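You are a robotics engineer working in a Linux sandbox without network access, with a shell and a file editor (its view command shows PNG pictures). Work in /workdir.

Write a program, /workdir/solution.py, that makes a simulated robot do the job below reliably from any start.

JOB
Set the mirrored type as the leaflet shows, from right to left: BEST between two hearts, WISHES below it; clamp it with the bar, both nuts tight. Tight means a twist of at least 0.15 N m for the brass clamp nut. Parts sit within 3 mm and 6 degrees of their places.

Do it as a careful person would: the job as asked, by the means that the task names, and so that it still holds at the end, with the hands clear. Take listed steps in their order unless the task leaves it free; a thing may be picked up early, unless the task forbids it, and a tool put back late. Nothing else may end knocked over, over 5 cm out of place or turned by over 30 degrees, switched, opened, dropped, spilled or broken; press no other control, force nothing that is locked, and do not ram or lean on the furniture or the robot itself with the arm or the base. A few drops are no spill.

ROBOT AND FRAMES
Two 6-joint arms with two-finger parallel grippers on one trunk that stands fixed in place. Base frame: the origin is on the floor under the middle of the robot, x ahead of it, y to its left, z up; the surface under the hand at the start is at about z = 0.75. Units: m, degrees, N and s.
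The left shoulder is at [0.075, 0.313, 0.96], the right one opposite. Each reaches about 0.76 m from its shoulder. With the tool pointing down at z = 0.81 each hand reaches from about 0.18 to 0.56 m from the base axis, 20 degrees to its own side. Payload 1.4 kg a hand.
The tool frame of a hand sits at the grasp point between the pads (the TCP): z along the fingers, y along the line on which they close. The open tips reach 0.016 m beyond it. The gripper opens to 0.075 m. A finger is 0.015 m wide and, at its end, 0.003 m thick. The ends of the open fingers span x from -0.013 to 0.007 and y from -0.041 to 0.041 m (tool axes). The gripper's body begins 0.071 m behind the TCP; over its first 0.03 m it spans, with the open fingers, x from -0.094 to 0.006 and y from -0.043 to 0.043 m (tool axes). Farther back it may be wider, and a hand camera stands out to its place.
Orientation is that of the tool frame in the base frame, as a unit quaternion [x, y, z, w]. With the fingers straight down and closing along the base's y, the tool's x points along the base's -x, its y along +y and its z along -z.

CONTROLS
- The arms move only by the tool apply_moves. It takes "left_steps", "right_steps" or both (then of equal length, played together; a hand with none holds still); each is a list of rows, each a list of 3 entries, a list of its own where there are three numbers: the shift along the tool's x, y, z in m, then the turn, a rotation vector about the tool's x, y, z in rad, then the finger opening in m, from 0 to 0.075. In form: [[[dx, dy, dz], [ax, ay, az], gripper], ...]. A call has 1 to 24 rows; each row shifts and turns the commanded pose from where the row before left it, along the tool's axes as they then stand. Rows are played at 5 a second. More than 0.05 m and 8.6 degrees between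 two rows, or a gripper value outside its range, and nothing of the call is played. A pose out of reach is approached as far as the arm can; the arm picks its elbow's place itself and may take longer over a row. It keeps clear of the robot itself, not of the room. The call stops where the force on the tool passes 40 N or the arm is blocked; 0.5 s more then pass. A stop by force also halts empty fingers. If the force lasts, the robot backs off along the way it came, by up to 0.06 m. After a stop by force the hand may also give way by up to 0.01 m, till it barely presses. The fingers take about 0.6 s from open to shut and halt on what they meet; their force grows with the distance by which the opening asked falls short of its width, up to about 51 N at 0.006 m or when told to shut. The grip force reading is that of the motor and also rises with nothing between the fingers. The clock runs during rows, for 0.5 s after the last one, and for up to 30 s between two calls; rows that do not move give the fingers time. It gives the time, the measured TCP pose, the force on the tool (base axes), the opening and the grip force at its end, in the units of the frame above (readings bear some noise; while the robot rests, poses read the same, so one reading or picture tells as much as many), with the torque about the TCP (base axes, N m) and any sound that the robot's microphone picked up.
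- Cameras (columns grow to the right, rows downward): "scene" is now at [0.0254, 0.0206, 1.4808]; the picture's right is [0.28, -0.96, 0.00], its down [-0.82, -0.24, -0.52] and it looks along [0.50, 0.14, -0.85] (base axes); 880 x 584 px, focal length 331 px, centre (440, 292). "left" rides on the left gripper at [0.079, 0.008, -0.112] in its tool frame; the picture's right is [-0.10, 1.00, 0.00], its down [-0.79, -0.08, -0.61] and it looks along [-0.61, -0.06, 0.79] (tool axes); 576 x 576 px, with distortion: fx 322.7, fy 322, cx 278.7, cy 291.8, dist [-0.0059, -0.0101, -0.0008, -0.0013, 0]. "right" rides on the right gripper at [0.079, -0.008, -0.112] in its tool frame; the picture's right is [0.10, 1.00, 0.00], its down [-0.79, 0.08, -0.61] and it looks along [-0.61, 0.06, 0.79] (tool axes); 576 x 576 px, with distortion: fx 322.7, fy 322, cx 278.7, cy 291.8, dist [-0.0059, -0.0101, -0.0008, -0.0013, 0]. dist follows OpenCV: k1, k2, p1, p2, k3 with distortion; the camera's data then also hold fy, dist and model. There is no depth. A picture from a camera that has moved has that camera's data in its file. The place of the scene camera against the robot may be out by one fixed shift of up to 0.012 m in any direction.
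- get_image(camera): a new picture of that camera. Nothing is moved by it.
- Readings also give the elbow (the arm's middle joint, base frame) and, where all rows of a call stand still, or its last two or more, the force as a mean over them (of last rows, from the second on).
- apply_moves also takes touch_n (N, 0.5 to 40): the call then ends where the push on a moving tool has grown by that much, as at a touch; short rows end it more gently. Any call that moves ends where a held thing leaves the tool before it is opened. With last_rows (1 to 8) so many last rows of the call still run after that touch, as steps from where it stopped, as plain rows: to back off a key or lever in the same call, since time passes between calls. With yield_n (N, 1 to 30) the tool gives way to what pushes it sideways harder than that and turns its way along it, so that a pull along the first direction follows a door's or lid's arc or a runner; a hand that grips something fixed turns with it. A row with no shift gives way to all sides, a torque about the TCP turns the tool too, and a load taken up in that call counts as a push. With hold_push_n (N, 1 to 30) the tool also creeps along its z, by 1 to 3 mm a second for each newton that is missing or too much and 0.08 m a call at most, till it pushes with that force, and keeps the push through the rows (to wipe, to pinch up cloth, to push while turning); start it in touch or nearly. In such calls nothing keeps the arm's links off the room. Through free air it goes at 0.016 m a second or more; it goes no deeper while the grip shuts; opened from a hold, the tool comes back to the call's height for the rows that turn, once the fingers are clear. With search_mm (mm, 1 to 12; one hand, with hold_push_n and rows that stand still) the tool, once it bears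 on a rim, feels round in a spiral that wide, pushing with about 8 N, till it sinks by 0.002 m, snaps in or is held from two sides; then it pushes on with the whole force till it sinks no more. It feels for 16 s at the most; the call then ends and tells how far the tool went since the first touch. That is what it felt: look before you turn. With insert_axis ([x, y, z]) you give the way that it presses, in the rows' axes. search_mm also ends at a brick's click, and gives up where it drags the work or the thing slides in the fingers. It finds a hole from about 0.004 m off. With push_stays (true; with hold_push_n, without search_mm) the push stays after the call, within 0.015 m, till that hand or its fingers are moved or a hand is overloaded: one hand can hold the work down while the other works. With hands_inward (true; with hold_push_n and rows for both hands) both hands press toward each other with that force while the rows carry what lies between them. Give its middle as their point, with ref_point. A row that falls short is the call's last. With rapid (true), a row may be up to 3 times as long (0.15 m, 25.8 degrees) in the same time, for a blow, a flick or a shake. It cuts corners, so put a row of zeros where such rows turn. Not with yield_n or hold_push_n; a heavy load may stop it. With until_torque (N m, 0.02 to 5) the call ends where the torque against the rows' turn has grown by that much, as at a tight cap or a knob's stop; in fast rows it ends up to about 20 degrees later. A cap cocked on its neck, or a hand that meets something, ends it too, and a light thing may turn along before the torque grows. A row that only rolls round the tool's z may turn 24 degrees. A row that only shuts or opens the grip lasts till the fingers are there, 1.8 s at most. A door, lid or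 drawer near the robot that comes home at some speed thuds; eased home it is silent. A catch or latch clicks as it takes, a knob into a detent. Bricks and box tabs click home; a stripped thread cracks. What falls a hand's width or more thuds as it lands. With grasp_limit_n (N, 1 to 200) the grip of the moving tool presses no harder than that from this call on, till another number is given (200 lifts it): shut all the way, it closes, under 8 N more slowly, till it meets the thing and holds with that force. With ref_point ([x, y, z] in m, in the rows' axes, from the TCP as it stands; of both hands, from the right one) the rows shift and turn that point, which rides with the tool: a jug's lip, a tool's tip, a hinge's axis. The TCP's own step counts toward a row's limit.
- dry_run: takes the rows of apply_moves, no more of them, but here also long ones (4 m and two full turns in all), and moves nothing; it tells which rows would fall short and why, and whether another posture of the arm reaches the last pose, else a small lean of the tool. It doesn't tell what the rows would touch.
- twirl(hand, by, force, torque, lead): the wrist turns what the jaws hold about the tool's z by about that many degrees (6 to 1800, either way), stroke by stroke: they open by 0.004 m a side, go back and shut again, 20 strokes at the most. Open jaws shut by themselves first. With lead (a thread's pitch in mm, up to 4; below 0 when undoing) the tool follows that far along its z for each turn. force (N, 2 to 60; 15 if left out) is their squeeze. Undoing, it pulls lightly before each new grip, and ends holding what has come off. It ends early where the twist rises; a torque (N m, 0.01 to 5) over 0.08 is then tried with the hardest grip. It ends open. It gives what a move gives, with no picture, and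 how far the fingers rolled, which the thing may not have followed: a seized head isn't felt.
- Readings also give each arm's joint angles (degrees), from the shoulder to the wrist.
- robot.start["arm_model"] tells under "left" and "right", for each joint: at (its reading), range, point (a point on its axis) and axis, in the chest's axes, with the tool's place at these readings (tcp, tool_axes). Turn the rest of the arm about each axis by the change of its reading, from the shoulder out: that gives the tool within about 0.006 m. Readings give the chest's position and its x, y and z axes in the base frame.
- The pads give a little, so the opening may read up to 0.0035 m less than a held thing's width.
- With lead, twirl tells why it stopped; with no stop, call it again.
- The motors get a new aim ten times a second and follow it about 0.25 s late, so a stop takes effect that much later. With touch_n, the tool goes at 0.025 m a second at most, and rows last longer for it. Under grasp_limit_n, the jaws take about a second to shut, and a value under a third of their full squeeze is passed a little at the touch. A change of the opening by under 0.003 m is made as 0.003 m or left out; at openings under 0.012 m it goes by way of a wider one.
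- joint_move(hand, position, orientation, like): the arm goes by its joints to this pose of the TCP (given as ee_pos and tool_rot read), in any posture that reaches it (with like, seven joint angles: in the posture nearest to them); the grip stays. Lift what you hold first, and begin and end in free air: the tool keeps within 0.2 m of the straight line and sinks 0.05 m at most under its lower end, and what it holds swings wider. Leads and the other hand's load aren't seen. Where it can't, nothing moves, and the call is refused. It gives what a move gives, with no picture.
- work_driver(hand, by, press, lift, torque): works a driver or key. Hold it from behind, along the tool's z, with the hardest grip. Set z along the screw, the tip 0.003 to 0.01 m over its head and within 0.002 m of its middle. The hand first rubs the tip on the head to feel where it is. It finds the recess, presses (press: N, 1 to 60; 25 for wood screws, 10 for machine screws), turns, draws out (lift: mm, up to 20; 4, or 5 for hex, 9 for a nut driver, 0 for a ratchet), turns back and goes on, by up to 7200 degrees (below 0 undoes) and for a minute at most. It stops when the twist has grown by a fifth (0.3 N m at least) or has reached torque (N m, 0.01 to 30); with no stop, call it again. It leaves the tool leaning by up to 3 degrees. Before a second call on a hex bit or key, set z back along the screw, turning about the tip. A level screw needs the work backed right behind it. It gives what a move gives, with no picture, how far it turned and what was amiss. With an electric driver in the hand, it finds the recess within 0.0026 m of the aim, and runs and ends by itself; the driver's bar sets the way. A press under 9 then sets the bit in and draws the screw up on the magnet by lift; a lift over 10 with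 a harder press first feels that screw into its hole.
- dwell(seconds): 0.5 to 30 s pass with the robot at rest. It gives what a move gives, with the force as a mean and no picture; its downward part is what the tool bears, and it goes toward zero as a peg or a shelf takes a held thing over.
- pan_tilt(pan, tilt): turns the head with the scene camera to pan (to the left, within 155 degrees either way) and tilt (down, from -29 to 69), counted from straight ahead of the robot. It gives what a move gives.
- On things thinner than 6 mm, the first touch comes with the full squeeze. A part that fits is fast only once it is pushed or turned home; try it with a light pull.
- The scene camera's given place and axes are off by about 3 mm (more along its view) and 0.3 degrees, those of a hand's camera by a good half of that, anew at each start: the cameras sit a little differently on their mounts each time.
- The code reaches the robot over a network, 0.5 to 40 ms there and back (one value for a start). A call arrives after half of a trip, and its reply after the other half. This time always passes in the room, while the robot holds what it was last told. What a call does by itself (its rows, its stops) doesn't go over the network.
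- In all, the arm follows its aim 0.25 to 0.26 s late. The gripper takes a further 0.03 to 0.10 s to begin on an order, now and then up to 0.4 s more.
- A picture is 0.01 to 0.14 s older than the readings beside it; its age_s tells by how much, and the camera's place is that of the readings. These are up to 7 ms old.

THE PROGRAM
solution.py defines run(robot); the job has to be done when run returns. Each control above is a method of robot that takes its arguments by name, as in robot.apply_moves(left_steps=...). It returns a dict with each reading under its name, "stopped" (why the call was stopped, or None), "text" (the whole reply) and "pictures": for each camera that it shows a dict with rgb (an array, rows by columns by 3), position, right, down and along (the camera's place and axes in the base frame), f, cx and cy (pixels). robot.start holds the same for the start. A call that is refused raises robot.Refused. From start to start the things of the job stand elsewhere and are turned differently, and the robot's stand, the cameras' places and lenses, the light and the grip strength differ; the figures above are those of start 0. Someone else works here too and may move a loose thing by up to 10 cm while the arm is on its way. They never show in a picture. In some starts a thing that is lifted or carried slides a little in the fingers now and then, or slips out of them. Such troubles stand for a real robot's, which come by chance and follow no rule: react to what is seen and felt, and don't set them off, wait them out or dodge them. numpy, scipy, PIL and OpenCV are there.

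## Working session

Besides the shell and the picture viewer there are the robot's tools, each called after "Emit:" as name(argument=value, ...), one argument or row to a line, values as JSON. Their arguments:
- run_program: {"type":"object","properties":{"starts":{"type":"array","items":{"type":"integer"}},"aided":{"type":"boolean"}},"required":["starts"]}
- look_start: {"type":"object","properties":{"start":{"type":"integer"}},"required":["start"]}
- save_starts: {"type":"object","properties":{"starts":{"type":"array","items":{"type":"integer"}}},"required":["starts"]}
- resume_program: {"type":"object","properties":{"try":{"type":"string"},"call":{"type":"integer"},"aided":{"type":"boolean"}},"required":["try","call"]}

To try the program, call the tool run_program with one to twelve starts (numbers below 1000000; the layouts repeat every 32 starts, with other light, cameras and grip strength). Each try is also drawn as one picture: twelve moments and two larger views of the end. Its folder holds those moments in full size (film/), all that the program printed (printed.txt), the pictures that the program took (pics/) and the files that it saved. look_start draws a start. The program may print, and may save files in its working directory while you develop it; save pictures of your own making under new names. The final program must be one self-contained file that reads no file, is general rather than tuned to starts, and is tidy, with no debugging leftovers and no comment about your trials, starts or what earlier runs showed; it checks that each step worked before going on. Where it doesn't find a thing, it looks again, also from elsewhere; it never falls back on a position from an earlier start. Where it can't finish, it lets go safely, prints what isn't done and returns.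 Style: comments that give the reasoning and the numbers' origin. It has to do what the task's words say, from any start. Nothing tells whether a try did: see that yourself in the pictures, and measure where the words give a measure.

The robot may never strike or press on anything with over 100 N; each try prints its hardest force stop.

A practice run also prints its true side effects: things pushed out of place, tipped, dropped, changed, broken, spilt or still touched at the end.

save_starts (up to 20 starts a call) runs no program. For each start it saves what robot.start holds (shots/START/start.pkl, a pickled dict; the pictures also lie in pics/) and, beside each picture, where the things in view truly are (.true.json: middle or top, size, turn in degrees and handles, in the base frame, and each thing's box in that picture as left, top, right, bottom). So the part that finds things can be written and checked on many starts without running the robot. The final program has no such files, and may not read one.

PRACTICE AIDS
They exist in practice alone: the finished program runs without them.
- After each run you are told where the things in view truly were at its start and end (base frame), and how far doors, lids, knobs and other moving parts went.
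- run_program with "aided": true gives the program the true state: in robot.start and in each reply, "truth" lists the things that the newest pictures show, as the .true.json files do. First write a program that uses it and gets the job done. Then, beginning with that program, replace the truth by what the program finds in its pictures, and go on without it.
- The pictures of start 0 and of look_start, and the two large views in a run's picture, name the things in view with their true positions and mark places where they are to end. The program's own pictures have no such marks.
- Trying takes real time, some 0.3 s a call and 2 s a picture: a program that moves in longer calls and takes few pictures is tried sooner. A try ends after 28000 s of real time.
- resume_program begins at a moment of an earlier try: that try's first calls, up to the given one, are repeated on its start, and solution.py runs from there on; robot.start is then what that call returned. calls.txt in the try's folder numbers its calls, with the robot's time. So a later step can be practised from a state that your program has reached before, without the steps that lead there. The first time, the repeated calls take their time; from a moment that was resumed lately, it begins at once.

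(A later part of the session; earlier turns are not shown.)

```bash
cd /workdir; cat src/d_chase.py src/e_parts.py src/f_world.py src/g_hand.py
```

```text
# ---------------------------------------------------------------- the chase
# Sizes were measured in close pictures. The chase's frame lies in the middle of its top face,
# x along the red arrow (the letters' up), y to the left.

DESK_Z, BOARD_Z, CHASE_Z, STUD_TOP_Z = 0.750, 0.759, 0.771, 0.792
CHASE_HALF = np.array([45, 125]) * MM
POCKET_HALF = np.array([15.3, 10.35]) * MM
POCKETS = [np.array([x, (k - 2.5) * 24, 0]) * MM for x in (22, -22) for k in range(6)]
TEXT = ["heart", "B", "E", "S", "T", "heart", "W", "I", "S", "H", "E", "S"]   # as POCKETS: from the right
STUD_Y = 110 * MM
ARROW = np.array([[19.25, 94.45, 0], [27, 94.45, 0], [27, 88.5, 0], [38, 98, 0],
                  [27, 107.5, 0], [27, 101.55, 0], [19.25, 101.55, 0]]) * MM


def chase_edges(step=4 * MM, filled=()):
    """A function that gives the chase's edge points for a camera at a given place."""
    fixed = [edge_points(ARROW, REDDER, step / 2, trim=1 * MM)]
    fixed += [edge_points(rectangle(*POCKET_HALF, 0, *place[:2]), DARKER, step, trim=2 * MM)
              for k, place in enumerate(POCKETS) if k not in filled]
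    rim = rectangle(*CHASE_HALF, 0)
    sides = [(a, np.cross(unit(b - a), EZ), edge_points([a, b], GREYER, step, False, 8 * MM))
             for a, b in zip(rim, np.roll(rim, -1, 0))]

    def visible(eye):
        # A side that faces the camera is as grey as the top, so its upper edge doesn't show.
        return np.concatenate(fixed + [points for a, out, points in sides if (eye - a) @ out < 0])
    return visible


def search_chase(view, guesses, reach):
    """The three poses, each a guess shifted by up to reach pixels, that fit the picture best."""
    maps, coarse = edge_maps(view, (DARKER, GREYER, REDDER), 1), chase_edges(10 * MM)
    found = []
    for guess in guesses:
        scores, shifts = shift_scores(view, maps, guess, coarse(apply(inv(guess), view.camera[:3, 3])), reach, 2)
        down, right = np.unravel_index(scores.argmax(), scores.shape)
        found.append((scores.max(), moved_in_picture(view, guess, shifts[[right, down]])))
    return [T for _, T in sorted(found, key=lambda f: -f[0])[:3]]
# ---------------------------------------------------------------- the loose parts
# Sizes (mm) were fitted to close pictures. A block's frame lies in its middle: z toward the letter,
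# x the letter's up. Its foot sticks out along x, and the bar clamps it there.

FOOT_TOP, BODY_TOP, LETTER_TOP, FOOT_HALF, BODY_HALF, WIDTH_HALF = -7, 14.1, 15, 14.9, 11, 10

# The mirrored letters as traced from above, "right,up" in mm; further outlines are holes.
LETTERS = {
    "heart": ["0,5.1 -2,6.9 -4.6,7.7 -7.3,6.4 -8.8,3.4 -7.9,.4 0,-7.7 7.9,.4 8.8,3.4 7.3,6.4 4.6,7.7 2,6.9"],
    "B": ["8.2,9.4 -2,9.4 -5.4,8.3 -6.9,6.2 -7.1,4 -6.3,2.1 -4.4,.6 -7,-.9 -8.2,-3.3 -8.1,-5.5 -7,-7.4 -5,-8.7 "
          "-2.2,-9.4 8.2,-9.4", "4.4,1.8 -.8,1.8 -2.7,2.5 -3.3,4.2 -2.8,5.9 -1,6.6 4.4,6.6",
          "4.4,-6.6 -1.6,-6.6 -3.6,-5.8 -4.4,-3.8 -3.7,-1.8 -1.8,-1 4.4,-1"],
    "E": ["7.7,9.4 -7.1,9.4 -7.1,6.6 3.8,6.6 3.8,1.6 -6.3,1.6 -6.3,-1.3 3.8,-1.3 3.8,-6.6 -7.7,-6.6 -7.7,-9.4 7.7,-9.4"],
    "S": ["-1.5,9.4 -4.2,8.8 -6.4,7.1 -7.3,4.9 -3.8,4.4 -2.1,6.4 .9,6.8 2.8,6.2 3.6,4.4 2.5,2.7 -3.9,1 -6.3,-.4 "
          "-7.8,-3 -7.4,-6.2 -5.7,-8.1 -3.2,-9.2 1.9,-9.4 5,-8.5 7,-6.8 8,-4.6 4.4,-4 2.6,-6.3 -.6,-6.7 -3.3,-5.8 "
          "-4.1,-3.9 -2.6,-2 3.2,-.5 5.6,.7 7.2,3.3 6.8,6.6 5.1,8.3 2.3,9.3"],
    "T": ["8.1,9.4 -8.1,9.4 -8.1,6.6 -1.9,6.6 -1.9,-9.4 1.9,-9.4 1.9,6.6 8.1,6.6"],
    "W": ["-8.8,9.4 -5.4,-9.4 -2.4,-9.4 0,4.5 2.4,-9.4 5.4,-9.4 8.8,9.4 6.2,9.4 3.8,-4.5 1.3,9.4 -1.3,9.4 -3.8,-4.5 "
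          "-6.2,9.4"],
    "I": ["1.9,9.4 -1.9,9.4 -1.9,-9.4 1.9,-9.4"],
    "H": ["-4.2,9.4 -8,9.4 -8,-9.4 -4.2,-9.4 -4.2,-1.25 4.2,-1.25 4.2,-9.4 8,-9.4 8,9.4 4.2,9.4 4.2,1.9 -4.2,1.9"],
    "A": ["2.2,9.4 -2.2,9.4 -8.8,-9.4 -5.2,-9.4 -3.6,-4.6 3.6,-4.6 5.2,-9.4 8.8,-9.4", "0,6 2.5,-1.7 -2.5,-1.7"],
    "F": ["6.9,9.4 -7,9.4 -7,6.5 3.1,6.5 3.1,.4 -6.7,.4 -6.7,-2.5 3.1,-2.5 3.1,-9.4 6.9,-9.4"],
    "N": ["8,9.4 3.6,9.4 -4.6,-4.4 -4.6,9.4 -8,9.4 -8,-9.4 -3.5,-9.4 4.6,4.6 4.6,-9.4 8,-9.4"],
}
OUTLINES = {name: [np.array([[float(up), -float(right), LETTER_TOP] for right, up in (p.split(",") for p in text.split())]) * MM
                   for text in texts] for name, texts in LETTERS.items()}
LETTER_EDGES = {name: np.concatenate([edge_points(outline, DARKER, 2 * MM) for outline in outlines])
                for name, outlines in OUTLINES.items()}
HALF_TURN = pose(about(EZ, 180))


def ring(radius, z, count, kind=ANY):
    turn = np.arange(count) * 2 * np.pi / count
    c, s, flat = np.cos(turn), np.sin(turn), 0 * turn
    return np.column_stack([c * radius * MM, s * radius * MM, flat + z * MM, np.sign(z) * -s, np.sign(z) * c, flat, flat + kind])


def block_outline(step):
    profile = [(FOOT_HALF, -15), (FOOT_HALF, FOOT_TOP), (BODY_HALF, FOOT_TOP), (BODY_HALF, BODY_TOP)]
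    profile += [(-x, z) for x, z in reversed(profile)]
    ends = np.array([[(x, y, z) for x, z in profile] for y in (-WIDTH_HALF, WIDTH_HALF)]) * MM
    return np.concatenate([edge_points(end, ANY, step, trim=0.8 * MM) for end in ends]
                          + [edge_points(pair, ANY, step, False, 1 * MM) for pair in zip(*ends)])


class Part:
    """A loose thing. Its kind gives its boxes, its edges (fine and coarse), which of these an eye
    sees, and its stances: how it can lie, each with the turn after which it looks the same."""

    glyph, place = None, None

    def __init__(self, T):
        self.pose = T

    @property
    def boxes(self):
        return placed(self.pose, self.shape)

    @classmethod
    def visible(cls, edges, eye):
        return in_sight(edges[:, :3], eye, cls.shape)

    def edges(self, eye):
        return self.fine[self.visible(self.fine, eye)]


class Block(Part):
    shape = [box((-FOOT_HALF, -WIDTH_HALF, -15), (FOOT_HALF, WIDTH_HALF, FOOT_TOP)),
             box((-BODY_HALF, -WIDTH_HALF, -15), (BODY_HALF, WIDTH_HALF, BODY_TOP))]
    hull = corners(shape)
    fine, coarse = block_outline(2 * MM), block_outline(4.5 * MM)
    # Upright, on its T-shaped side, on its front (leaning on foot and top edge), on its letter.
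    stances = [(np.eye(3), 180), (about(EX, 90), 360), (about(EY, 100.4), 360), (about(EX, 180), 180)]

    def edges(self, eye):
        own = super().edges(eye)
        if self.glyph is None or unit(eye - EZ * LETTER_TOP * MM)[2] < 0.3:
            return own
        # The letter is raised and dark all over: on the camera's side its outline is that of its base.
        letter = LETTER_EDGES[self.glyph].copy()
        letter[(np.cross(letter[:, 3:6], EZ) * (eye - letter[:, :3])).sum(1) > 0, 2] = BODY_TOP * MM
        # The face's own rim is so close to the letter that the two would be mistaken.
        return np.concatenate([own[own[:, 2] < (BODY_TOP - 0.1) * MM], letter])


class Nut(Part):
    """A knurled disc, 24 by 10 mm, with its axis along z. Three boxes stand in for the disc."""
    shape = placed(pose(), [(pose(about(EZ, turn)), np.array([11.6, 6.2, 5]) * MM) for turn in (0, 45, 90, 135)])
    hull = np.concatenate([ring(12, z, 24)[:, :3] for z in (-5, 5)])
    fine = np.concatenate([ring(11.7, z, 36) for z in (-4.6, 4.6)] + [ring(2.9, z, 12, DARKER) for z in (-5, 5)])
    coarse = fine[::2]
    stances = [(np.eye(3), 0), (about(EX, 90), 180)]

    @classmethod
    def visible(cls, edges, eye):
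        way = unit(eye - edges[:, :3])
        from_side = (way[..., :2] * unit(edges[:, :2])).sum(-1) > 0
        return (way[..., 2] * np.sign(edges[:, 2]) > 0.15) | (from_side & (edges[:, 6] == ANY))
# ---------------------------------------------------------------- what stands on the desk

class World:
    """The parts, and the fixed things as they were measured from the chase's top, in mm."""

    def __init__(self, chase):
        self.chase, self.parts = chase, []
        desk, board, studs = ((z - CHASE_Z) / MM for z in (DESK_Z, BOARD_Z, STUD_TOP_Z))
        self.ground = placed(chase, [box((-600, -900, -200), (600, 900, desk)), box((-65, -330, -200), (125, 330, board))])
        self.studs = placed(chase, [box((-3, y - 3, 0), (3, y + 3, studs)) for y in (-STUD_Y / MM, STUD_Y / MM)])
        self.frame = placed(chase, [box((-53, -133, -50), (53, 133, 0))])      # the chase in its brackets
        # Behind the board: the leaflet, which leans back by 28 degrees, a box, an organiser and pens.
        leaflet = placed(pose(about(EY, 28), [0.135, 0, desk * MM]), [box((0, 172, -50), (100, 600, 305))])
        self.behind = placed(chase, leaflet + [box((225, -70, -50), (500, 172, 70)), box((178, -240, -50), (500, -140, 85)),
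                                               box((205, -700, -50), (500, -70, 150))])
        self.rests = placed(chase, [box((78, y - 5, -50), (114, y + 5, 4)) for y in (-60, 60)])
        # What shows edges in a picture without being a loose part: solid things, and the outlines of
        # the board and of the desk's front, and the board's label.
        self.scenery = (self.studs + self.rests + placed(chase, [box((-54, -134, board), (54, 134, 0)), box((86, -120, -4), (106, 120, 4)),
                        box((-61, 248, board), (-46, 325, board))]))
        outlines = [rectangle(0.095, 0.33, z * MM, 0.03) for z in (board, desk)] + [rectangle(0.3, 0.9, desk * MM, 0.045)]
        self.lines = [apply(chase, np.linspace(a, b, 30)) for outline in outlines for a, b in zip(outline, np.roll(outline, 1, 0))]

    def floor(self, point):
        """The height of what lies under a point."""
        x, y, _ = apply(inv(self.chase), point)
        if abs(x) < CHASE_HALF[0] and abs(y) < CHASE_HALF[1]:
            return CHASE_Z
        return BOARD_Z if abs(x - 0.03) < 0.095 and abs(y) < 0.33 else DESK_Z

    def boxes(self, but=()):
        return (self.ground + self.studs + self.frame + self.behind
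                + [one for part in self.parts if part not in but for one in part.boxes])

    def clearance(self, tools, gap, but=(), carried=None, limit=0.03):
        """For each of the tool poses (n, 4, 4), the least distance that the hand has to spare.
        carried are further points in tool axes."""
        points, keep = gripper_points(gap)
        if carried is not None:
            points, keep = np.concatenate([points, carried]), np.append(keep, np.full(len(carried), 2 * MM))
        spread = points @ tools[:, :3, :3].transpose(0, 2, 1) + tools[:, None, :3, 3]
        return (gaps(spread, self.boxes(but), limit) - keep).min(1)
# ---------------------------------------------------------------- one arm with its hand and camera

OPEN = 0.075
ROW_SHIFT, ROW_TURN = 0.045, 8.0      # a little under what a row may hold
CALL_ROWS = 24
TRAVEL_MARGIN = 0.012                 # a moving arm lags and cuts corners by about a centimetre
FIRST_JOINT_LAG = np.radians(0.12)    # how far it stops short, from its readings


def nudge(x):
    return pose(rotation(x[3:6]), x[:3])


def hide_hand(view, gap, levels=((17, 0, -12), (-12, -22, -36, -62))):
    view.free[385:] = 0      # the gripper's body
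    for side, part in itertools.product((-1, 1), levels):
        view.hide(apply(view.tool, finger_points(gap, side, part)), 4)


class Hand:
    """Takes and gives true poses. The readings differ from these by the joints' offsets and a
    shift of the arm's base, which are fitted to pictures of the chase."""

    # Expected sizes: offsets of the six joints, the base's shift and turn, the camera's on its mount.
    ERROR_SIGMA = np.concatenate([np.radians([0.8, 0.8, 0.8, 4, 4, 4]), loose(15, 0.7), loose(1.2, 0.2)])

    def __init__(self, robot, name):
        self.robot, self.name = robot, name
        self.side = 1.0 if name == "left" else -1.0
        self.reply = robot.start
        self.command = read_pose(robot.start, name)
        self.blank = View(robot.start["pictures"][name])      # for its lens and what the hand hides
        self.blank.tool = self.command
        hide_hand(self.blank, OPEN)
        self.mount = inv(self.command) @ self.blank.given
        self.errors = np.zeros(18)
        self.samples = []
        self.gap = OPEN
        self.margin = 0.05
        self.load = None              # points of what the hand holds, in tool axes

    # ---- true poses and readings

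    def base(self, errors):
        origin = pose(pos=ARM_BASE[self.name])
        return origin @ nudge(errors[6:12]) @ inv(origin)

    def true_pose(self, q, errors=None):
        errors = self.errors if errors is None else errors
        return self.base(errors) @ forward(self.name, q + errors[:6])

    def joints(self, T):
        """The readings that put the tool at true poses (..., 4, 4), and the room to the arm's limits."""
        q, room = inverse(self.name, inv(self.base(self.errors)) @ T)
        q = q - self.errors[:6]
        return q, np.minimum(room, np.degrees(np.minimum(q - JOINT_LOW, JOINT_HIGH - q).min(-1)))

    def room(self, T):
        return self.joints(T)[1]

    @property
    def q(self):
        return inverse(self.name, read_pose(self.reply, self.name))[0]

    @property
    def pose(self):
        return self.true_pose(self.q)

    @property
    def aim(self):
        """The true pose that is commanded."""
        return self.true_pose(inverse(self.name, self.command)[0])

    @property
    def camera_in_tool(self):
        return self.mount @ nudge(self.errors[12:])

    @property
    def opening(self):
        return self.reply[self.name + "_finger_gap"]

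    def look(self):
        view = View(self.robot.get_image(camera=self.name)["pictures"][self.name])
        view.q = inverse(self.name, view.given @ inv(self.mount))[0]
        view.tool = self.true_pose(view.q)
        view.camera = view.tool @ self.camera_in_tool
        hide_hand(view, self.opening)
        return view

    def learn(self, view, seen, chase):
        """Refits the errors, given that the chase showed at the pose seen in this view."""
        self.samples.append((view.q, inv(view.camera) @ seen))

        def misses(errors):
            mount, out = self.mount @ nudge(errors[12:]), []
            for q, local in self.samples:
                off = inv(chase) @ self.true_pose(q, errors) @ mount @ local
                # The joints' play leaves about 1 mm and 0.25 degrees that no fixed error explains.
                out.append(np.concatenate([off[:3, 3] / MM, cv2.Rodrigues(off[:3, :3])[0].ravel() / np.radians(0.25)]))
            return np.array(out)

        for _ in range(3):
            miss = misses(self.errors)
            jacobian = np.stack([(misses(self.errors + 1e-5 * d) - miss).ravel() / 1e-5 for d in np.eye(18)], 1)
            weight = np.repeat(1 / (1 + (miss ** 2).mean(1) / 4), 6) if len(miss) > 3 else np.ones(miss.size)
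            self.errors = self.errors - np.linalg.solve(
                (jacobian.T * weight) @ jacobian + np.diag(self.ERROR_SIGMA ** -2),
                (jacobian.T * weight) @ miss.ravel() + self.errors / self.ERROR_SIGMA ** 2)

    # ---- moving

    def line(self, start, end, shift=ROW_SHIFT, turn=ROW_TURN):
        """The joints' readings along a straight way, one set a row."""
        count = int(max(1, np.ceil(distance(start, end) / shift), np.ceil(angle(start, end) / turn)))
        return list(self.joints(np.array([between(start, end, (k + 1) / count) for k in range(count)]))[0])

    def swing(self, a, b):
        """Rows in which each joint turns evenly from readings a to b, which never leaves the reach."""
        poses = [forward(self.name, a + (b - a) * k / 8) for k in range(9)]
        steps = list(zip(poses, poses[1:]))
        count = max(8 * max(max(distance(*s) / ROW_SHIFT, angle(*s) / ROW_TURN) for s in steps),
                    np.degrees(np.abs(b - a)[:4]).max() / ROW_TURN)
        count = int(np.ceil(count - 1e-3))
        return [a + (b - a) * (k + 1) / count for k in range(count)]

    def play(self, path, gap=None, **options):
        """Plays joint readings as rows. Returns why the robot stopped, or None."""
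        self.gap = self.gap if gap is None else gap
        poses, last = [], self.command
        for q in path:
            T = forward(self.name, q)
            count = int(max(1, np.ceil(distance(last, T) / 0.049), np.ceil(angle(last, T) / 8.5)))
            poses += [between(last, T, (k + 1) / count) for k in range(count)]
            last = T
        poses = poses or [self.command]
        for first in range(0, len(poses), CALL_ROWS):
            part = poses[first:first + CALL_ROWS]
            rows = [row(a, b, self.gap) for a, b in zip([self.command] + part, part)]
            self.reply = self.robot.apply_moves(**{self.name + "_steps": rows}, **options)
            self.command = part[-1]
            if self.reply["stopped"]:
                self.command = read_pose(self.reply, self.name)
                return self.reply["stopped"]
        return None

    def go(self, T, gap=None, shift=ROW_SHIFT, **options):
        return self.play(self.line(self.aim, T, shift), gap, **options)

    def steer(self, T, bias, gap=None, shift=0.01):
        """Goes to T in free air, with the command off by bias, and returns a better bias. The joints'
        friction leaves the tool up to 5 mm short, by much the same in steps of one direction."""
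        wanted = pose(rotation(bias[3:]) @ T[:3, :3], T[:3, 3] + bias[:3])
        path = self.line(self.aim, wanted, shift)
        # The first joint hardly moves on the way down, so it is led by its friction's angle.
        path[-1][0] += FIRST_JOINT_LAG * np.tanh((self.joints(T)[0][0] - self.q[0]) / np.radians(0.1))
        self.play(path, gap)
        now = self.pose
        return bias + 0.7 * np.concatenate([T[:3, 3] - now[:3, 3], rotvec(T[:3, :3] @ now[:3, :3].T)])

    def resync(self, T):
        """The robot's command drifts from ours in calls that give way; this sets both to T."""
        self.command = forward(self.name, self.joints(T)[0])
        self.reply = self.robot.joint_move(hand=self.name, position=self.command[:3, 3].tolist(),
                                           orientation=Rotation.from_matrix(self.command[:3, :3]).as_quat().tolist(),
                                           like=list(self.reply[self.name + "_joint angles"]))

    def raised(self, T, by):
        """Higher up, and drawn in toward the shoulder as far as the reach asks for."""
        inward = unit((ARM_BASE[self.name] - T[:3, 3]) * [1, 1, 0])
        options = np.array([shifted(T, by * (EZ + pull * inward)) for pull in (0.2, 0.5, 1.0, 0.0)])
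        return options[np.argmax(np.minimum(self.room(options), 8))]

    def route(self, T, world, gap):
        """The lowest way to T that keeps the margin, or else the one that comes nearest to it."""
        start, best = self.aim, (-np.inf, None)
        for rise in (0.0, 0.025, 0.05, 0.08, 0.12):
            ends = [self.raised(end, max(0.0, min(start[2, 3], T[2, 3]) + rise - 0.7 * end[2, 3] - 0.3 * min(start[2, 3], T[2, 3])))
                    if rise else end for end in (start, T)]
            stops = self.joints(np.array([start] + ends + [T]))[0]
            fine = np.concatenate([np.linspace(a, b, 2 + int(np.degrees(np.abs(b - a) * [3, 3, 3, 2, 2, 1]).max() / 5))
                                   for a, b in zip(stops, stops[1:])])
            tools = np.array([self.true_pose(q) for q in fine])
            spare = world.clearance(tools, gap, carried=self.load, limit=self.margin + 0.01)
            # Near its ends the way can't have more room than the ends themselves.
            steps = [np.linalg.norm(tools[:, :3, 3] - end[:3, 3], axis=1) for end in (start, T)]
            wanted = np.minimum(self.margin, np.minimum(spare[0] + 0.2 * steps[0], spare[-1] + 0.2 * steps[1]) - 2 * MM)
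            merit = min(0.0, (spare - wanted).min())
            if merit > best[0] and (not rise or self.room(np.array(ends)).min() > 1):
                best = merit, [q for a, b in zip(stops, stops[1:]) for q in self.swing(a, b)]
            if best[0] == 0:
                break
        if best[0] < -0.6 * self.margin:
            raise Failure(f"there is no free way for the {self.name} hand")
        return best[1]

    def travel(self, T, world, gap=None):
        wide = self.opening if self.load is not None else max(self.gap, self.gap if gap is None else gap)
        if self.play(self.route(T, world, wide), gap):
            raise Failure(f"the {self.name} hand was stopped on its way")

    def park(self, world):
        self.travel(pose(tool_down(-20 * self.side), [0.25, 0.44 * self.side, 0.93]), world)

    def viewpoint(self, target, R, away, lead=25.0):
        """The tool pose at which the camera sees the target from that far, lead degrees off the
        fingers' line; about 25 puts it in the free part of the picture, above the fingertips."""
        sight = R @ np.array([-np.sin(np.radians(lead)), 0.0, np.cos(np.radians(lead))])
        return pose(R, target - away * sight - R @ self.mount[:3, 3])
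```

```bash
cd /workdir; cat src/h_setup.py src/i_survey.py src/j_find.py; cat dev/lib.py dev/devlog.py dev/t33.py dev/x_survey2.py
```

```text
# ---------------------------------------------------------------- finding the chase, calibrating

def levelled(T, z):
    return pose(about(EZ, heading(T[:3, 0])), [T[0, 3], T[1, 3], z])


def find_chase(robot):
    """With the head's camera. Its error of about a centimetre only shifts the frame of all that
    follows, as the arms are then calibrated against the chase."""
    for pan, tilt in ((0, 58), (15, 50), (-15, 50)):
        robot.pan_tilt(pan=pan, tilt=tilt)
        view = View(robot.get_image(camera="scene")["pictures"]["scene"])
        guesses = [pose(about(EZ, yaw), [x, y, CHASE_Z]) for x in np.arange(0.35, 0.66, 0.05)
                   for y in np.arange(-0.2, 0.21, 0.1) for yaw in range(-16, 17, 4)]
        fits = []
        for T in search_chase(view, guesses, 30):
            T[:3, 3] = view.on_plane(view.project(T[:3, 3]), CHASE_Z)
            fits.append(fit_pose([view], chase_edges(), levelled(T, CHASE_Z), loose((20, 20, 5), (0.3, 0.3, 5)), (3, 2, 2)))
        T, share, _ = max(fits, key=lambda f: f[1])
        if share > 0.55:
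            return levelled(T, CHASE_Z)
    raise Failure("the chase was not found")


def calibrate(hand, world, looks=8):
    """Looks at the chase from postures that differ as much as they can in every joint."""
    chase = world.chase
    options = np.array([hand.viewpoint(apply(chase, [0, along * hand.side, 0]), tool_down(*turns), away, lead)
                        for turns in itertools.product(range(-150, 151, 30), (-10, 5, 20, 35), (-25, 0, 25))
                        for away, lead, along in ((0.18, 25, 0.03), (0.23, 22, 0.0), (0.23, 32, 0.04), (0.28, 30, 0.0))])
    options = options[hand.room(options) > 8]
    spare = world.clearance(options, OPEN, limit=0.08)
    q = hand.joints(options)[0]
    q = q / q.std(0)
    novelty = 100.0 - np.linalg.norm(q - q.mean(0), axis=1)
    for _ in range(looks + 5):
        # Until the first pictures are in, the fingers may be 3 cm from where they are thought to be.
        hand.margin = 0.05 if len(hand.samples) < 2 else 0.025
        best = np.argmax(np.where(spare > hand.margin, novelty, -1))
        novelty = np.minimum(novelty, np.linalg.norm(q - q[best], axis=1))
        hand.travel(options[best], world)
        view = hand.look()
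        # Before the first fit the camera may point 6 degrees off, which is 35 pixels.
        guesses = [chase @ pose(about(EZ, turn), [0, 0, dz]) for turn in (-6, -3, 0, 3, 6) for dz in (-0.015, 0, 0.015)]
        fits = [fit_pose([view], chase_edges(), T, loose(30, 10), (8, 6, 4, 3, 2, 2))
                for T in search_chase(view, guesses, 70)]
        seen, share, count = max(fits, key=lambda f: f[1])
        if share > 0.7 and count > 150:
            hand.learn(view, seen, chase)
        if len(hand.samples) == looks:
            break
    if len(hand.samples) < 5:
        raise Failure(f"the {hand.name} camera didn't see the chase often enough")
    hand.margin = TRAVEL_MARGIN
# ---------------------------------------------------------------- looking over the desk

def desk_grid(chase, xs, ys, step=0.03):
    """Points at a block's half height over this stretch of the chase's frame."""
    return apply(chase, [[x, y, 0.0] for x in np.arange(xs[0], xs[1] + 1e-6, step) for y in np.arange(ys[0], ys[1] + 1e-6, step)])


def look_over(hand, world, spots, times=3, most=12):
    """Takes pictures till each spot has shown so many times, each time from another side."""
    targets = spots[np.unique(np.floor(spots[:, :2] / 0.06), axis=0, return_index=True)[1]]
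    turns = [tool_down(*t) for t in itertools.product(range(-150, 151, 30), (-15, 0, 15, 30), (-20, 0, 20))]
    options = np.array([hand.viewpoint(np.zeros(3), R, away, 17) for R in turns for away in (0.22, 0.27)])
    options = np.concatenate([options + pose(np.zeros((3, 3)), target) * [[1], [1], [1], [0]] for target in targets])
    options = options[hand.room(options) > 8]
    options = options[np.random.default_rng(len(world.parts)).permutation(len(options))[:1200]]
    options = options[world.clearance(options, hand.gap, limit=0.04) > 0.025]
    if not len(options):
        return []
    cameras = options @ hand.camera_in_tool
    sights = spots - cameras[:, None, :3, 3]
    ranges = np.linalg.norm(sights, axis=2)
    free = cv2.erode(hand.blank.free, np.ones((41, 41), np.uint8), borderValue=0)
    px = np.clip(np.rint(hand.blank.pixels(sights @ cameras[:, :3, :3])).astype(int), 0, len(free) - 1)
    sights /= ranges[..., None]
    # Beyond 0.35 m a letter's stroke is under 4 pixels wide; in a flat view things hide each other.
    worth = free[px[..., 1], px[..., 0]] * (ranges < 0.35) * (sights[..., 2] < -0.6) * np.minimum(1, 0.28 / ranges)
    need, chosen = np.full(len(spots), float(times)), []
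    while len(chosen) < most:
        gain = worth @ np.where(need > 0.3, need, 0) ** 1.5
        best = gain.argmax()
        if gain[best] < 0.5 + 0.04 * len(spots):
            break
        chosen.append(options[best])
        need -= worth[best]
        worth = worth * np.where(worth[best] > 0, np.minimum(1, np.linalg.norm(sights - sights[best], axis=2) / 0.35), 1)
    views = []
    while chosen:
        nearest = np.abs(hand.joints(np.array(chosen))[0] - hand.q).max(1).argmin()
        hand.travel(chosen.pop(nearest), world)
        views.append(hand.look())
    return views
# ---------------------------------------------------------------- finding parts in pictures

REACH_PX = 4.0      # an edge this far from the model's no longer counts
BORDER = 80


def trace(view):
    """Gives the view its sharp edges, and for 8 directions a map of the nearness (0 to 255) of one."""
    if view.nearness is not None:
        return
    weighted = view.channels[..., :2] * np.float32([1.0, 0.85])
    gx, gy = (cv2.Sobel(weighted, cv2.CV_32F, *d, scale=0.125) for d in ((1, 0), (0, 1)))
    size = np.hypot(gx, gy)
    # A shadow's slope stays when it is blurred; a real edge's falls to half.
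    sharp = size - np.hypot(cv2.GaussianBlur(gx, (0, 0), 2.0), cv2.GaussianBlur(gy, (0, 0), 2.0))
    warm = sharp[..., 1] > sharp[..., 0]
    gx, gy, sharp = (np.where(warm, a[..., 1], a[..., 0]) for a in (gx, gy, sharp))
    grain = np.median(np.abs(sharp[view.free > 0])) * np.maximum(1.0, 90 / view.smooth[..., 1])
    view.edges = (cv2.Canny((gx * 4000).astype(np.int16), (gy * 4000).astype(np.int16), 60, 120, L2gradient=True) > 0) \
        & (sharp > 0.004 + 2.0 * grain) & (view.free > 0)
    direction = np.arctan2(gy, gx) / (np.pi / 8)
    maps = []
    for k in range(8):
        far = cv2.distanceTransform((~(view.edges & (np.abs((direction - k + 4) % 8 - 4) < 1.1))).astype(np.uint8), cv2.DIST_L2, 3)
        maps.append(np.where(view.free > 0, 255 * np.maximum(0, 1 - far / REACH_PX), UNKNOWN).astype(np.uint8))
    view.nearness = np.pad(maps, ((0, 0), (BORDER, BORDER), (BORDER, BORDER)), constant_values=UNKNOWN)


UNKNOWN = 100      # what a hidden edge counts: more than bare wood, less than a match


def nearness(view, points, tangents, shifts):
    """The nearness of a like edge for each point and each shift in whole pixels."""
    px = view.project(points)
    along = view.project(points + 0.2 * MM * tangents) - px
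    bins = np.rint(np.arctan2(along[:, 1], along[:, 0]) / (np.pi / 8) + 4).astype(int) % 8
    _, h, w = view.nearness.shape
    x, y = np.clip(np.rint(px).astype(int) + BORDER, 0, [w - 1, h - 1]).T
    return view.nearness.take(((bins * h + y) * w + x)[:, None] + (shifts[:, 1] * w + shifts[:, 0]), mode="clip")


def square(reach, step):
    line = np.arange(-int(reach / step + 1e-6), int(reach / step + 1e-6) + 1) * step
    return np.stack(np.meshgrid(line, line), -1).reshape(-1, 2)


def sweep(views, kind, poses, moves):
    """How well the kind's outline fits in each of the poses, shifted by each of the moves."""
    total, count, middle = np.zeros((len(poses), len(moves))), np.zeros(len(poses)), poses[:, :3, 3].mean(0)
    for view in views:
        eyes = np.einsum("nij,ni->nj", poses[:, :3, :3], view.camera[:3, 3] - poses[:, :3, 3])
        which, edge = np.nonzero(kind.visible(kind.coarse, eyes[:, None]))
        points, tangents = (np.einsum("nij,nj->ni", poses[which, :3, :3], kind.coarse[edge, k:k + 3]) for k in (0, 3))
        shifts = np.rint(view.project(middle + moves) - view.project(middle)).astype(int)
        values = nearness(view, points + poses[which, :3, 3], tangents, shifts)
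        total += np.add.reduceat(values, np.searchsorted(which, np.arange(len(poses))), dtype=np.uint16)
        count += np.bincount(which, minlength=len(poses))
    return total / count[:, None] / 255


FACE_STEP = 0.5 * MM
FACE_LINE = (np.arange(52) - 25.5) * FACE_STEP
FACE = np.stack(np.broadcast_arrays(FACE_LINE[:, None], FACE_LINE[None, :], 14.6 * MM), -1)


def letter_template(outlines):
    sheet = np.full((42 * 8, 38 * 8), 255, np.uint8)      # 21 by 19 mm of the face, drawn 8 times as fine
    cv2.fillPoly(sheet, [np.rint(o[:, 1::-1] / FACE_STEP * 8 + [151.5, 167.5]).astype(np.int32) for o in outlines], 0)
    return cv2.GaussianBlur(cv2.resize(sheet, (38, 42), interpolation=cv2.INTER_AREA).astype(np.float32), (0, 0), 1.1)


TEMPLATES = {name: letter_template(outlines) for name, outlines in OUTLINES.items()}


def read_letter(T, views):
    """The glyph, its match (1 is perfect), the pose with the glyph the right way up, and the weight of
    the evidence; the weight is 0 where no view shows the face."""
    names, matches, weight = list(TEMPLATES), np.zeros((2, len(TEMPLATES))), 0.0
    for view in views:
        sight = apply(inv(T), view.camera[:3, 3]) - EZ * LETTER_TOP * MM
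        px = view.project(apply(T, FACE))
        if unit(sight)[2] > 0.3 and view.sees(px[8:-8, 8:-8], 1).mean() > 0.95:
            face = view.sample(view.smooth[..., 1], px)
            trust = (unit(sight)[2] * 0.2 / np.linalg.norm(sight)) ** 2
            matches += trust * np.array([[cv2.matchTemplate(image, TEMPLATES[name], cv2.TM_CCOEFF_NORMED).max() for name in names]
                                         for image in (face, face[::-1, ::-1].copy())])
            weight += trust
    turned, best = np.unravel_index(matches.argmax(), matches.shape)
    return names[best], matches.max() / max(weight, 1e-6), T @ HALF_TURN if turned else T, weight


def support(part, views):
    """How well the views bear the part out, from 0 to 1: the share of its edges that show, less the
    edges within its outline that it doesn't explain. Each view may be off by 2 pixels."""
    total, count, shifts = 0.0, 0.0, square(2, 1)
    for view in views:
        edges = part.edges(apply(inv(part.pose), view.camera[:3, 3]))
        edges = edges[view.sees(view.project(apply(part.pose, edges[:, :3])))]
        if len(edges) < 25:
            continue
        values = nearness(view, apply(part.pose, edges[:, :3]), edges[:, 3:6] @ part.pose[:3, :3].T, shifts) / 255
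        shares = np.clip(2.2 * values - 0.9, 0, 1).mean(0)
        total, count = total + shares.max() * len(edges), count + len(edges)
    return total / (count + 8)


def refine(part, views, sigma=loose(3, 8), radii=(4, 3, 2)):
    """Fits the part's pose, reads a block's letter, and returns the support."""
    prior = part.pose
    part.pose = fit_pose(views, part.edges, part.pose, sigma, radii)[0]
    if isinstance(part, Block) and part.glyph is None:
        glyph, match, T, weight = read_letter(part.pose, views)
        part.match = match
        if weight > 0.1 and match > 0.7:
            part.glyph = glyph
            part.pose = fit_pose(views, part.edges, T, sigma, (3, 2), prior=prior @ inv(part.pose) @ T)[0]
        elif weight > 0.5:
            return support(part, views) - 0.15
    return support(part, views)


def resting_poses(kind, world, spot, reach, step=10):
    """How a part of this kind can lie near the spot: flat, or leaning on the board's edge."""
    x, y, _ = apply(inv(world.chase), spot)
    beyond = {(-1, 0): -0.065 - x, (1, 0): x - 0.125, (0, 1): y - 0.33, (0, -1): -0.33 - y}
    floors = [(z, np.eye(3)) for z in {world.floor(spot + [dx, dy, 0]) for dx, dy in square(0.7 * reach, 0.7 * reach)}]
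    for out, gap in beyond.items():
        if gap == max(beyond.values()) and abs(gap - 0.012) < reach:
            axis = world.chase[:3, :3] @ np.cross(EZ, [*out, 0])
            floors += [(DESK_Z, about(axis, tilt)) for tilt in ((23,) if kind is Block else (25, 47))]
    poses = []
    for (z, lean), (stance, period) in itertools.product(floors, kind.stances):
        for yaw in range(0, max(period, 1), step):
            R = lean @ about(EZ, yaw) @ stance
            poses.append(pose(R, [spot[0], spot[1], z - (kind.hull @ R[2]).min()]))
    return np.array(poses)


def showing(views, spot, most=4):
    """The views that show the spot's surroundings, the most complete and nearest first."""
    around = spot + np.column_stack([square(0.02, 0.01), np.zeros(25)])
    seen = [(view.sees(view.project(around)).mean(), np.linalg.norm(view.camera[:3, 3] - spot), view) for view in views]
    return [view for share, away, view in sorted(seen, key=lambda s: s[1] / (s[0] + 0.01) ** 2) if share > 0.6 and away < 0.42][:most]


def identify(views, world, spot, kinds=(Block, Nut), reach=0.018):
    """The part that fits best near the spot, and its support."""
    views, best = showing(views, spot), (0.0, None)
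    moves = np.column_stack([square(reach, 2 * MM), np.zeros(len(square(reach, 2 * MM)))])
    for kind in kinds if views else ():
        poses = resting_poses(kind, world, spot, reach)
        scores = sweep(views, kind, poses, moves)
        tried = []
        for k in np.argsort(-scores.max(1)):
            T = shifted(poses[k], moves[scores[k].argmax()])
            if scores[k].max() < max(0.42, scores.max() - 0.1) or len(tried) == (6 if kind is Block else 2):
                break
            if all(min(angle(T, other), angle(T @ HALF_TURN, other)) > 13 or distance(T, other) > 6 * MM for other in tried):
                tried.append(T)
                part = kind(T)
                merit = refine(part, views)
                part.coarse_score = scores[k].max()
                best = max(best, (merit, part), key=lambda b: b[0])
    return best


def clutter(view, world, parts):
    """The length of unexplained edge per area round each pixel, in 1/pixel."""
    trace(view)
    clean = view.without(world.scenery)
    for part in parts:
        clean.hide(apply(part.pose, part.hull), 5)
    for line in world.lines:
        local = apply(inv(view.camera), line)
        cv2.polylines(clean.free, [np.rint(view.pixels(local[local[:, 2] > 0.03])).astype(np.int32)], False, 0, 9)
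    return cv2.GaussianBlur((view.edges * clean.free).astype(np.float32), (0, 0), 11)


def discover(views, world, spots, log=None):
    """Adds to the world the parts that the views show near these spots."""
    cells = np.unique(np.rint((spots[:, None, :2] + square(0.02, 0.004)).reshape(-1, 2) / 0.004), axis=0) * 0.004
    cells = np.column_stack([cells, np.full(len(cells), DESK_Z + 0.018)])
    pixels = [view.project(cells) for view in views]
    ranges = np.array([np.linalg.norm(cells - view.camera[:3, 3], axis=1) for view in views])
    seen = np.array([view.sees(px, 10) for view, px in zip(views, pixels)]) & (ranges < 0.42)
    untried, found, busy = np.ones(len(cells), bool), [], None
    for _ in range(40):
        if busy is None:
            busy = np.array([view.sample(clutter(view, world, world.parts), px) * view.focal[0] for view, px in zip(views, pixels)])
            busy = (np.sqrt(busy / ranges * MM) * seen).sum(0) ** 2 / (seen.sum(0) + 0.2) ** 2
        best = np.argmax(busy * untried)
        if busy[best] * untried[best] < 0.03:
            break
        merit, part = identify(views, world, cells[best])
        apart = part is not None and all(distance(part.pose, other.pose) > 0.016 for other in world.parts)
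        if log is not None: log.append((busy[best], cells[best], merit, part, apart))
        if merit > 0.55 and apart:
            world.parts.append(part)
            found.append(part)
            busy = None
        untried &= np.linalg.norm(cells - cells[best], axis=1) > 0.014
    return found
import glob as _g
for _f in sorted(_g.glob('/workdir/src/*.py')): exec(compile(open(_f).read(),_f,'exec'))
import pickle,json,sys,time,glob,os
from mont import mont
np.set_printoptions(precision=2,suppress=True,linewidth=170)
def load_views(run):
    out=[]
    with open(glob.glob(f'/workdir/runs/{run}/views.pkl')[0],'rb') as f:
        while True:
            try: out.append(pickle.load(f))
            except EOFError: return out
def mkview(r):
    g=r['given']
    v=View(dict(rgb=cv2.imdecode(r['png'],1)[...,::-1].copy(),f=r['focal'][0],fy=r['focal'][1],cx=r['centre'][0]+.5,cy=r['centre'][1]+.5,dist=r['dist'],right=g[:3,0],down=g[:3,1],along=g[:3,2],position=g[:3,3]),r['camera'])
    v.tool=r['tool'];v.q=r['q'];v.rec=r
    hide_hand(v,r['gap'])
    return v
def canvas(v,s=2): return cv2.resize(v.rgb[...,::-1],None,fx=s,fy=s,interpolation=cv2.INTER_CUBIC)
def dots(im,v,P,col=(0,255,0),s=2,r=1):
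    for p in v.project(P).reshape(-1,2): cv2.circle(im,tuple(np.rint((p+.5)*s-.5).astype(int).tolist()),r,col,-1) if r else im.__setitem__(tuple(np.clip(np.rint((p[::-1]+.5)*s-.5).astype(int),0,np.array(im.shape[:2])-1)),col)
    return im
def load_all(path):
    out=[]
    with open(path,'rb') as f:
        while True:
            try: out.append(pickle.load(f))
            except EOFError: return out
CH=np.array([(.455,.04),(.505,.04),(.505,-.01),(.505,-.11),(.505,.09),(.455,.09),(.555,-.06)])
def dataset(run):
    R=load_views(run);C=pickle.load(open(f'/workdir/runs/{run}/C.pkl','rb'))['C']
    off=np.append(C[:2,3]-CH[np.argmin(np.linalg.norm(CH-C[:2,3],axis=1))],0)
    T={}
    s=int(run.split('start')[1])%32
    ts=[t for c in ('scene','left','right') for t in json.load(open(f'/workdir/shots/{s}/pics/000_{c}.true.json'))['things']]+[t for r in R for t in r['truth'] or []]
    for t in ts:
        if 'size' in t and ('block' in t['name'] or 'nut' in t['name']):
            t=dict(t);t['p']=np.array(t['centre'])+off;t['short']=t['name'].replace(' type block','').replace('letter ','').replace('brass clamp ','')
            if not any(u['name']==t['name'] and np.linalg.norm(u['p']-t['p'])<.004 for u in T.values()): T[len(T)]=t
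    return [r for r in R if r['tag']=='survey'],C,list(T.values())
SURVEYS=['014_start%d'%s for s in (0,1,2,3,4,5,6,7,8,10,13,14)]
import pickle, builtins
_LOG=[]
_TXT=open('dev.txt','w',buffering=1)
def dbg(*a):
    with np.printoptions(precision=2,suppress=True,linewidth=200): print(*a,file=_TXT)
_look=Hand.look
def _logged_look(self,*a,**k):
    v=_look(self,*a,**k)
    v.index=len(_LOG)
    rec=dict(hand=self.name,camera=v.camera.copy(),tool=v.tool.copy(),given=v.given,q=v.q,gap=self.opening,errors=self.errors.copy(),mount=self.mount,focal=v.focal,centre=v.centre,dist=v.dist,tag=getattr(self,'tag',''),clock=self.reply['clock'],truth=self.reply.get('truth'))
    _LOG.append(rec)
    rec['png']=cv2.imencode('.png',v.rgb[...,::-1],[cv2.IMWRITE_PNG_COMPRESSION,1])[1]
    with open('views.pkl','ab') as f: pickle.dump(rec,f)
    rec.pop('png')
    return v
Hand.look=_logged_look
import os
def dev_setup(robot):
    """calibration cached per start"""
    key='/workdir/dev/cache/%s.pkl'%'_'.join('%.4f'%x for x in list(robot.start['pictures']['left']['position'])+list(robot.start['pictures']['scene']['position']))
    H={n:Hand(robot,n) for n in HANDS}
    for h in H.values(): h.play(h.swing(h.q,h.joints(pose(tool_down(-20 * h.side), [0.25, 0.44 * h.side, 0.93]))[0]))
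    if os.path.exists(key):
        C,st=pickle.load(open(key,'rb'))
        for n in HANDS: H[n].errors,H[n].samples=st[n];H[n].margin=TRAVEL_MARGIN
    else:
        C=find_chase(robot)
        for h in H.values(): h.tag='calib'; calibrate(h,World(C)); h.park(World(C)); h.tag=''; dbg(h.name,len(h.samples),np.degrees(h.errors[:6]),h.errors[6:9]*1000,np.degrees(h.errors[9:12]),h.errors[12:15]*1000)
        pickle.dump((C,{n:(H[n].errors,H[n].samples) for n in HANDS}),open('cache_'+os.path.basename(key),'wb'))
    pickle.dump(dict(C=C),open('C.pkl','wb'))
    return H,C
_play=Hand.play
def _logged_play(self,*a,**k):
    r=_play(self,*a,**k)
    with open('moves.pkl','ab') as f: pickle.dump(dict(hand=self.name,q=self.q,cmd=inverse(self.name,self.command)[0],F=self.reply[self.name+'_ft_force'],M=self.reply[self.name+'_ft_torque'],stopped=r,tag=getattr(self,'tag',''),clock=self.reply['clock'],gap=self.opening),f)
    return r
Hand.play=_logged_play
from lib import *
def spots_all(C):
    return np.concatenate([desk_grid(C,(-.23,.16),(-.39,.39))])
def stance(T):
    return round(np.degrees(np.arccos(np.clip(T[2,2],-1,1))))
verbose=len(sys.argv)>1
for run in (['014_start'+a for a in sys.argv[1:]] or SURVEYS):
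    R,C,TR=dataset(run);V=[mkview(r) for r in R];W=World(C);log=[];t0=time.time()
    sp=spots_all(C);l=apply(inv(C),sp);sp=sp[~((l[:,0]>.11)&(l[:,1]>.15))]
    discover(V,W,sp,log);out=[]
    left=list(TR)
    for b,c,m,p,ap in log:
        if p is None: out.append('none(%.2f)'%b);continue
        t=min(TR,key=lambda t:np.linalg.norm(t['p']-p.pose[:3,3]));d=(p.pose[:3,3]-t['p'])*1000;acc=p in W.parts
        dy=wrap(heading(p.pose[:3,0])-t['yaw']-90) if t['tilt']<40 and t['short']!='nut' else 0
        if t['short'] in 'i': dy=wrap(2*dy)/2
        tl=stance(p.pose);tl=min(tl,180-tl) if isinstance(p,Nut) else tl
        ok=np.linalg.norm(d)<4 and abs(tl-t['tilt'])<7 and abs(dy)<7 and (t['short']=='nut')==isinstance(p,Nut) and (p.glyph or t['short']).lower()==t['short']
        if acc and ok: left=[u for u in left if u is not t]
        s='%s%s%s:%s b%.2f m%.2f'%('' if acc else 'rej ','' if ok else 'BAD ',t['short'],p.glyph or type(p).__name__[0].lower(),b,m)
        if acc and not ok or verbose: s+=' d%s tilt %d/%d yaw%.0f c%.2f'%(d.round().astype(int).tolist(),tl,t['tilt'],dy,p.coarse_score)
        if verbose or not (acc and ok): out.append(s if acc or verbose else '%.2f'%m)
    good=[m for b,c,m,p,ap in log if p in W.parts]
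    print(run,'%.1fs'%(time.time()-t0),len(W.parts),'min %.2f'%min(good),'missed',[(t['short'],t['tilt']) for t in left],('\n   ' if verbose else '; ').join(['']+out))
import time
def run(robot):
    H,C=dev_setup(robot);W=World(C)
    W.behind+=placed(C,[box((-250,-420,-50),(190,420,22))])
    for h in H.values():
        h.tag='survey';t=time.process_time()
        ys=sorted((0.02*h.side,0.41*h.side))
        spots=np.concatenate([desk_grid(C,(-.14,.16),sorted((.14*h.side,.38*h.side))),desk_grid(C,(.10,.16),sorted((.02*h.side,.11*h.side))),desk_grid(C,(-.23,-.17),sorted((.17*h.side,.32*h.side)))])
        V=look_over(h,W,spots);dbg(h.name,len(V),time.process_time()-t);h.tag=''
        h.park(W)
```

```bash
cd /workdir/dev; python3 t33.py 2>&1 | cut -c1-900
```

```text
014_start0 6.9s 18 min 0.56 missed [('s', 0), ('heart', 0), ('n', 0)] ; BAD n:N b0.18 m0.77 d[2, 1, 1] tilt 1/0 yaw179 c0.68; BAD s:S b0.18 m0.75 d[-3, 2, -3] tilt 1/0 yaw-1 c0.70; BAD heart:heart b0.17 m0.72 d[-4, 2, -2] tilt 1/0 yaw0 c0.73; 0.53; BAD heart:n b0.15 m0.56 d[-179, 104, 2] tilt 84/90 yaw0 c0.71; 0.47; 0.52; none(0.10); none(0.09); none(0.09); none(0.08); none(0.08); none(0.08); 0.45; none(0.08); 0.44; none(0.07); 0.42; 0.53; none(0.07); none(0.06); 0.45; 0.50; none(0.06); none(0.06); none(0.05)
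014_start1 6.8s 17 min 0.57 missed [('n', 0)] ; BAD n:N b0.20 m0.77 d[0, -1, -1] tilt 0/0 yaw-178 c0.67; 0.52; 0.30; none(0.13); none(0.12); none(0.12); none(0.12); 0.43; none(0.11); none(0.11); none(0.11); none(0.11); none(0.10); 0.30; none(0.10); none(0.10); none(0.10); none(0.09); none(0.09); 0.41; none(0.09); none(0.09); none(0.09); none(0.09)
014_start2 6.2s 17 min 0.64 missed [] ; none(0.13); none(0.12); none(0.12); none(0.11); none(0.11); none(0.10); none(0.10); none(0.09); none(0.09); none(0.09); none(0.08); none(0.08); none(0.08); none(0.07); none(0.07); none(0.07); 0.38; none(0.06); 0.34; none(0.06); 0.33; 0.38; none(0.06)
014_start3 7.6s 17 min 0.56 missed [('e', 0), ('n', 0)] ; BAD n:N b0.19 m0.63 d[3, 0, -1] tilt 0/0 yaw-179 c0.59; 0.53; none(0.13); none(0.13); 0.53; 0.33; none(0.12); 0.38; none(0.11); none(0.11); none(0.11); 0.49; none(0.11); 0.44; 0.40; 0.40; 0.40; 0.30; 0.34; 0.40; 0.36; none(0.10); BAD e:E b0.10 m0.56 d[-1, 1, 1] tilt 1/0 yaw10 c0.62; none(0.10); 0.37
014_start4 7.1s 18 min 0.56 missed [('n', 0)] ; BAD n:N b0.14 m0.76 d[0, 1, 1] tilt 1/0 yaw-179 c0.69; none(0.11); none(0.10); none(0.10); none(0.10); none(0.10); none(0.09); none(0.09); 0.48; none(0.08); none(0.08); none(0.08); none(0.08); none(0.08); none(0.07); 0.54; none(0.07); none(0.07); 0.55; none(0.07); none(0.06); 0.55; 0.55; BAD heart:b b0.06 m0.56 d[-174, 129, 7] tilt 175/90 yaw0 c0.53
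014_start5 7.1s 18 min 0.56 missed [('b', 22)] ; BAD b:B b0.20 m0.64 d[-3, 1, -5] tilt 9/22 yaw-1 c0.57; none(0.12); none(0.11); none(0.11); none(0.11); none(0.11); none(0.10); none(0.10); none(0.09); none(0.09); none(0.09); none(0.08); none(0.08); none(0.08); none(0.08); none(0.08); none(0.08); none(0.08); none(0.07); 0.27; none(0.07); 0.43; BAD e:n b0.06 m0.56 d[39, 51, -13] tilt 51/0 yaw-0 c0.56; 0.52
014_start6 7.6s 17 min 0.57 missed [('s', 0), ('heart', 0), ('i', 21), ('nut', 0), ('n', 0)] ; BAD s:S b0.22 m0.82 d[-4, 0, 0] tilt 1/0 yaw-2 c0.73; BAD heart:heart b0.19 m0.66 d[-4, -1, 0] tilt 0/0 yaw3 c0.58; BAD n:N b0.17 m0.74 d[0, 2, 0] tilt 1/0 yaw-180 c0.68; 0.52; 0.52; BAD nut:n b0.14 m0.68 d[-5, -1, 2] tilt 3/0 yaw0 c0.63; 0.53; 0.55; 0.55; none(0.11); BAD i:b b0.10 m0.57 d[-5, -1, 2] tilt 99/21 yaw1 c0.53; none(0.10); none(0.10); none(0.10); none(0.10); none(0.09); none(0.09); none(0.08); none(0.08); 0.48; 0.38; 0.43; none(0.08); none(0.07); 0.47; none(0.07); none(0.07); 0.51
014_start7 6.5s 17 min 0.63 missed [('b', 0), ('w', 0), ('i', 0), ('s', 0), ('n', 0)] ; BAD w:W b0.26 m0.72 d[4, 0, -1] tilt 1/0 yaw0 c0.67; BAD n:N b0.20 m0.74 d[0, 0, -1] tilt 1/0 yaw-179 c0.67; BAD i:I b0.16 m0.67 d[-3, -4, 0] tilt 1/0 yaw-0 c0.62; BAD s:S b0.16 m0.68 d[-3, -4, -1] tilt 1/0 yaw3 c0.62; none(0.14); BAD b:B b0.13 m0.68 d[-2, -3, 2] tilt 3/0 yaw0 c0.64; none(0.13); 0.30; none(0.13); none(0.12); none(0.12); none(0.12); none(0.11); none(0.11); none(0.11); none(0.10); 0.47; none(0.09); none(0.09); none(0.09); none(0.09); 0.44; none(0.08); none(0.08); 0.42; 0.48; 0.48; none(0.08)
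014_start8 6.7s 17 min 0.61 missed [('e', 0), ('n', 0)] ; BAD n:N b0.18 m0.65 d[0, 0, 2] tilt 0/0 yaw179 c0.63; BAD e:E b0.17 m0.61 d[2, 4, 0] tilt 1/0 yaw1 c0.55; 0.48; 0.49; none(0.11); 0.34; none(0.10); none(0.10); 0.51; none(0.10); 0.43; 0.40; none(0.09); 0.52; 0.46; 0.43; 0.35; 0.45; none(0.08); 0.47; 0.45; 0.35; none(0.08); 0.41; none(0.08)
014_start10 7.0s 17 min 0.55 missed [('nut', 0), ('t', 32)] ; 0.45; 0.37; 0.49; none(0.12); BAD nut:n b0.12 m0.72 d[-3, -2, -3] tilt 8/0 yaw0 c0.57; none(0.12); none(0.12); 0.45; none(0.11); 0.51; 0.41; none(0.11); none(0.11); none(0.11); 0.48; none(0.11); 0.39; none(0.10); 0.51; none(0.10); BAD t:T b0.10 m0.55 d[2, 1, 2] tilt 23/32 yaw-0 c0.52; none(0.10); 0.51; none(0.10); none(0.09)
014_start13 6.3s 17 min 0.62 missed [('e', 27), ('h', 0), ('n', 0)] ; BAD n:N b0.20 m0.71 d[-1, 0, -1] tilt 4/0 yaw179 c0.68; BAD h:H b0.19 m0.64 d[0, 0, 1] tilt 3/0 yaw177 c0.59; BAD e:E b0.18 m0.81 d[-1, 0, 0] tilt 26/27 yaw-7 c0.76; 0.53; 0.52; 0.50; none(0.12); 0.54; none(0.11); none(0.11); none(0.11); none(0.10); none(0.10); 0.49; none(0.09); none(0.09); 0.47; none(0.08); none(0.08); 0.46; 0.46; none(0.08); none(0.08); none(0.07); none(0.07); 0.49
014_start14 7.2s 19 min 0.58 missed [('n', 0)] ; BAD n:N b0.16 m0.67 d[1, -1, 2] tilt 1/0 yaw180 c0.64; none(0.10); 0.53; none(0.09); 0.50; 0.40; none(0.08); none(0.08); none(0.08); none(0.08); none(0.08); none(0.08); 0.51; none(0.07); 0.44; BAD w:n b0.07 m0.60 d[-175, 47, 4] tilt 86/90 yaw0 c0.66; 0.43; 0.43; BAD s:n b0.06 m0.58 d[92, -37, 1] tilt 53/90 yaw0 c0.47; none(0.06); none(0.06); 0.40; none(0.06); none(0.06)
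```

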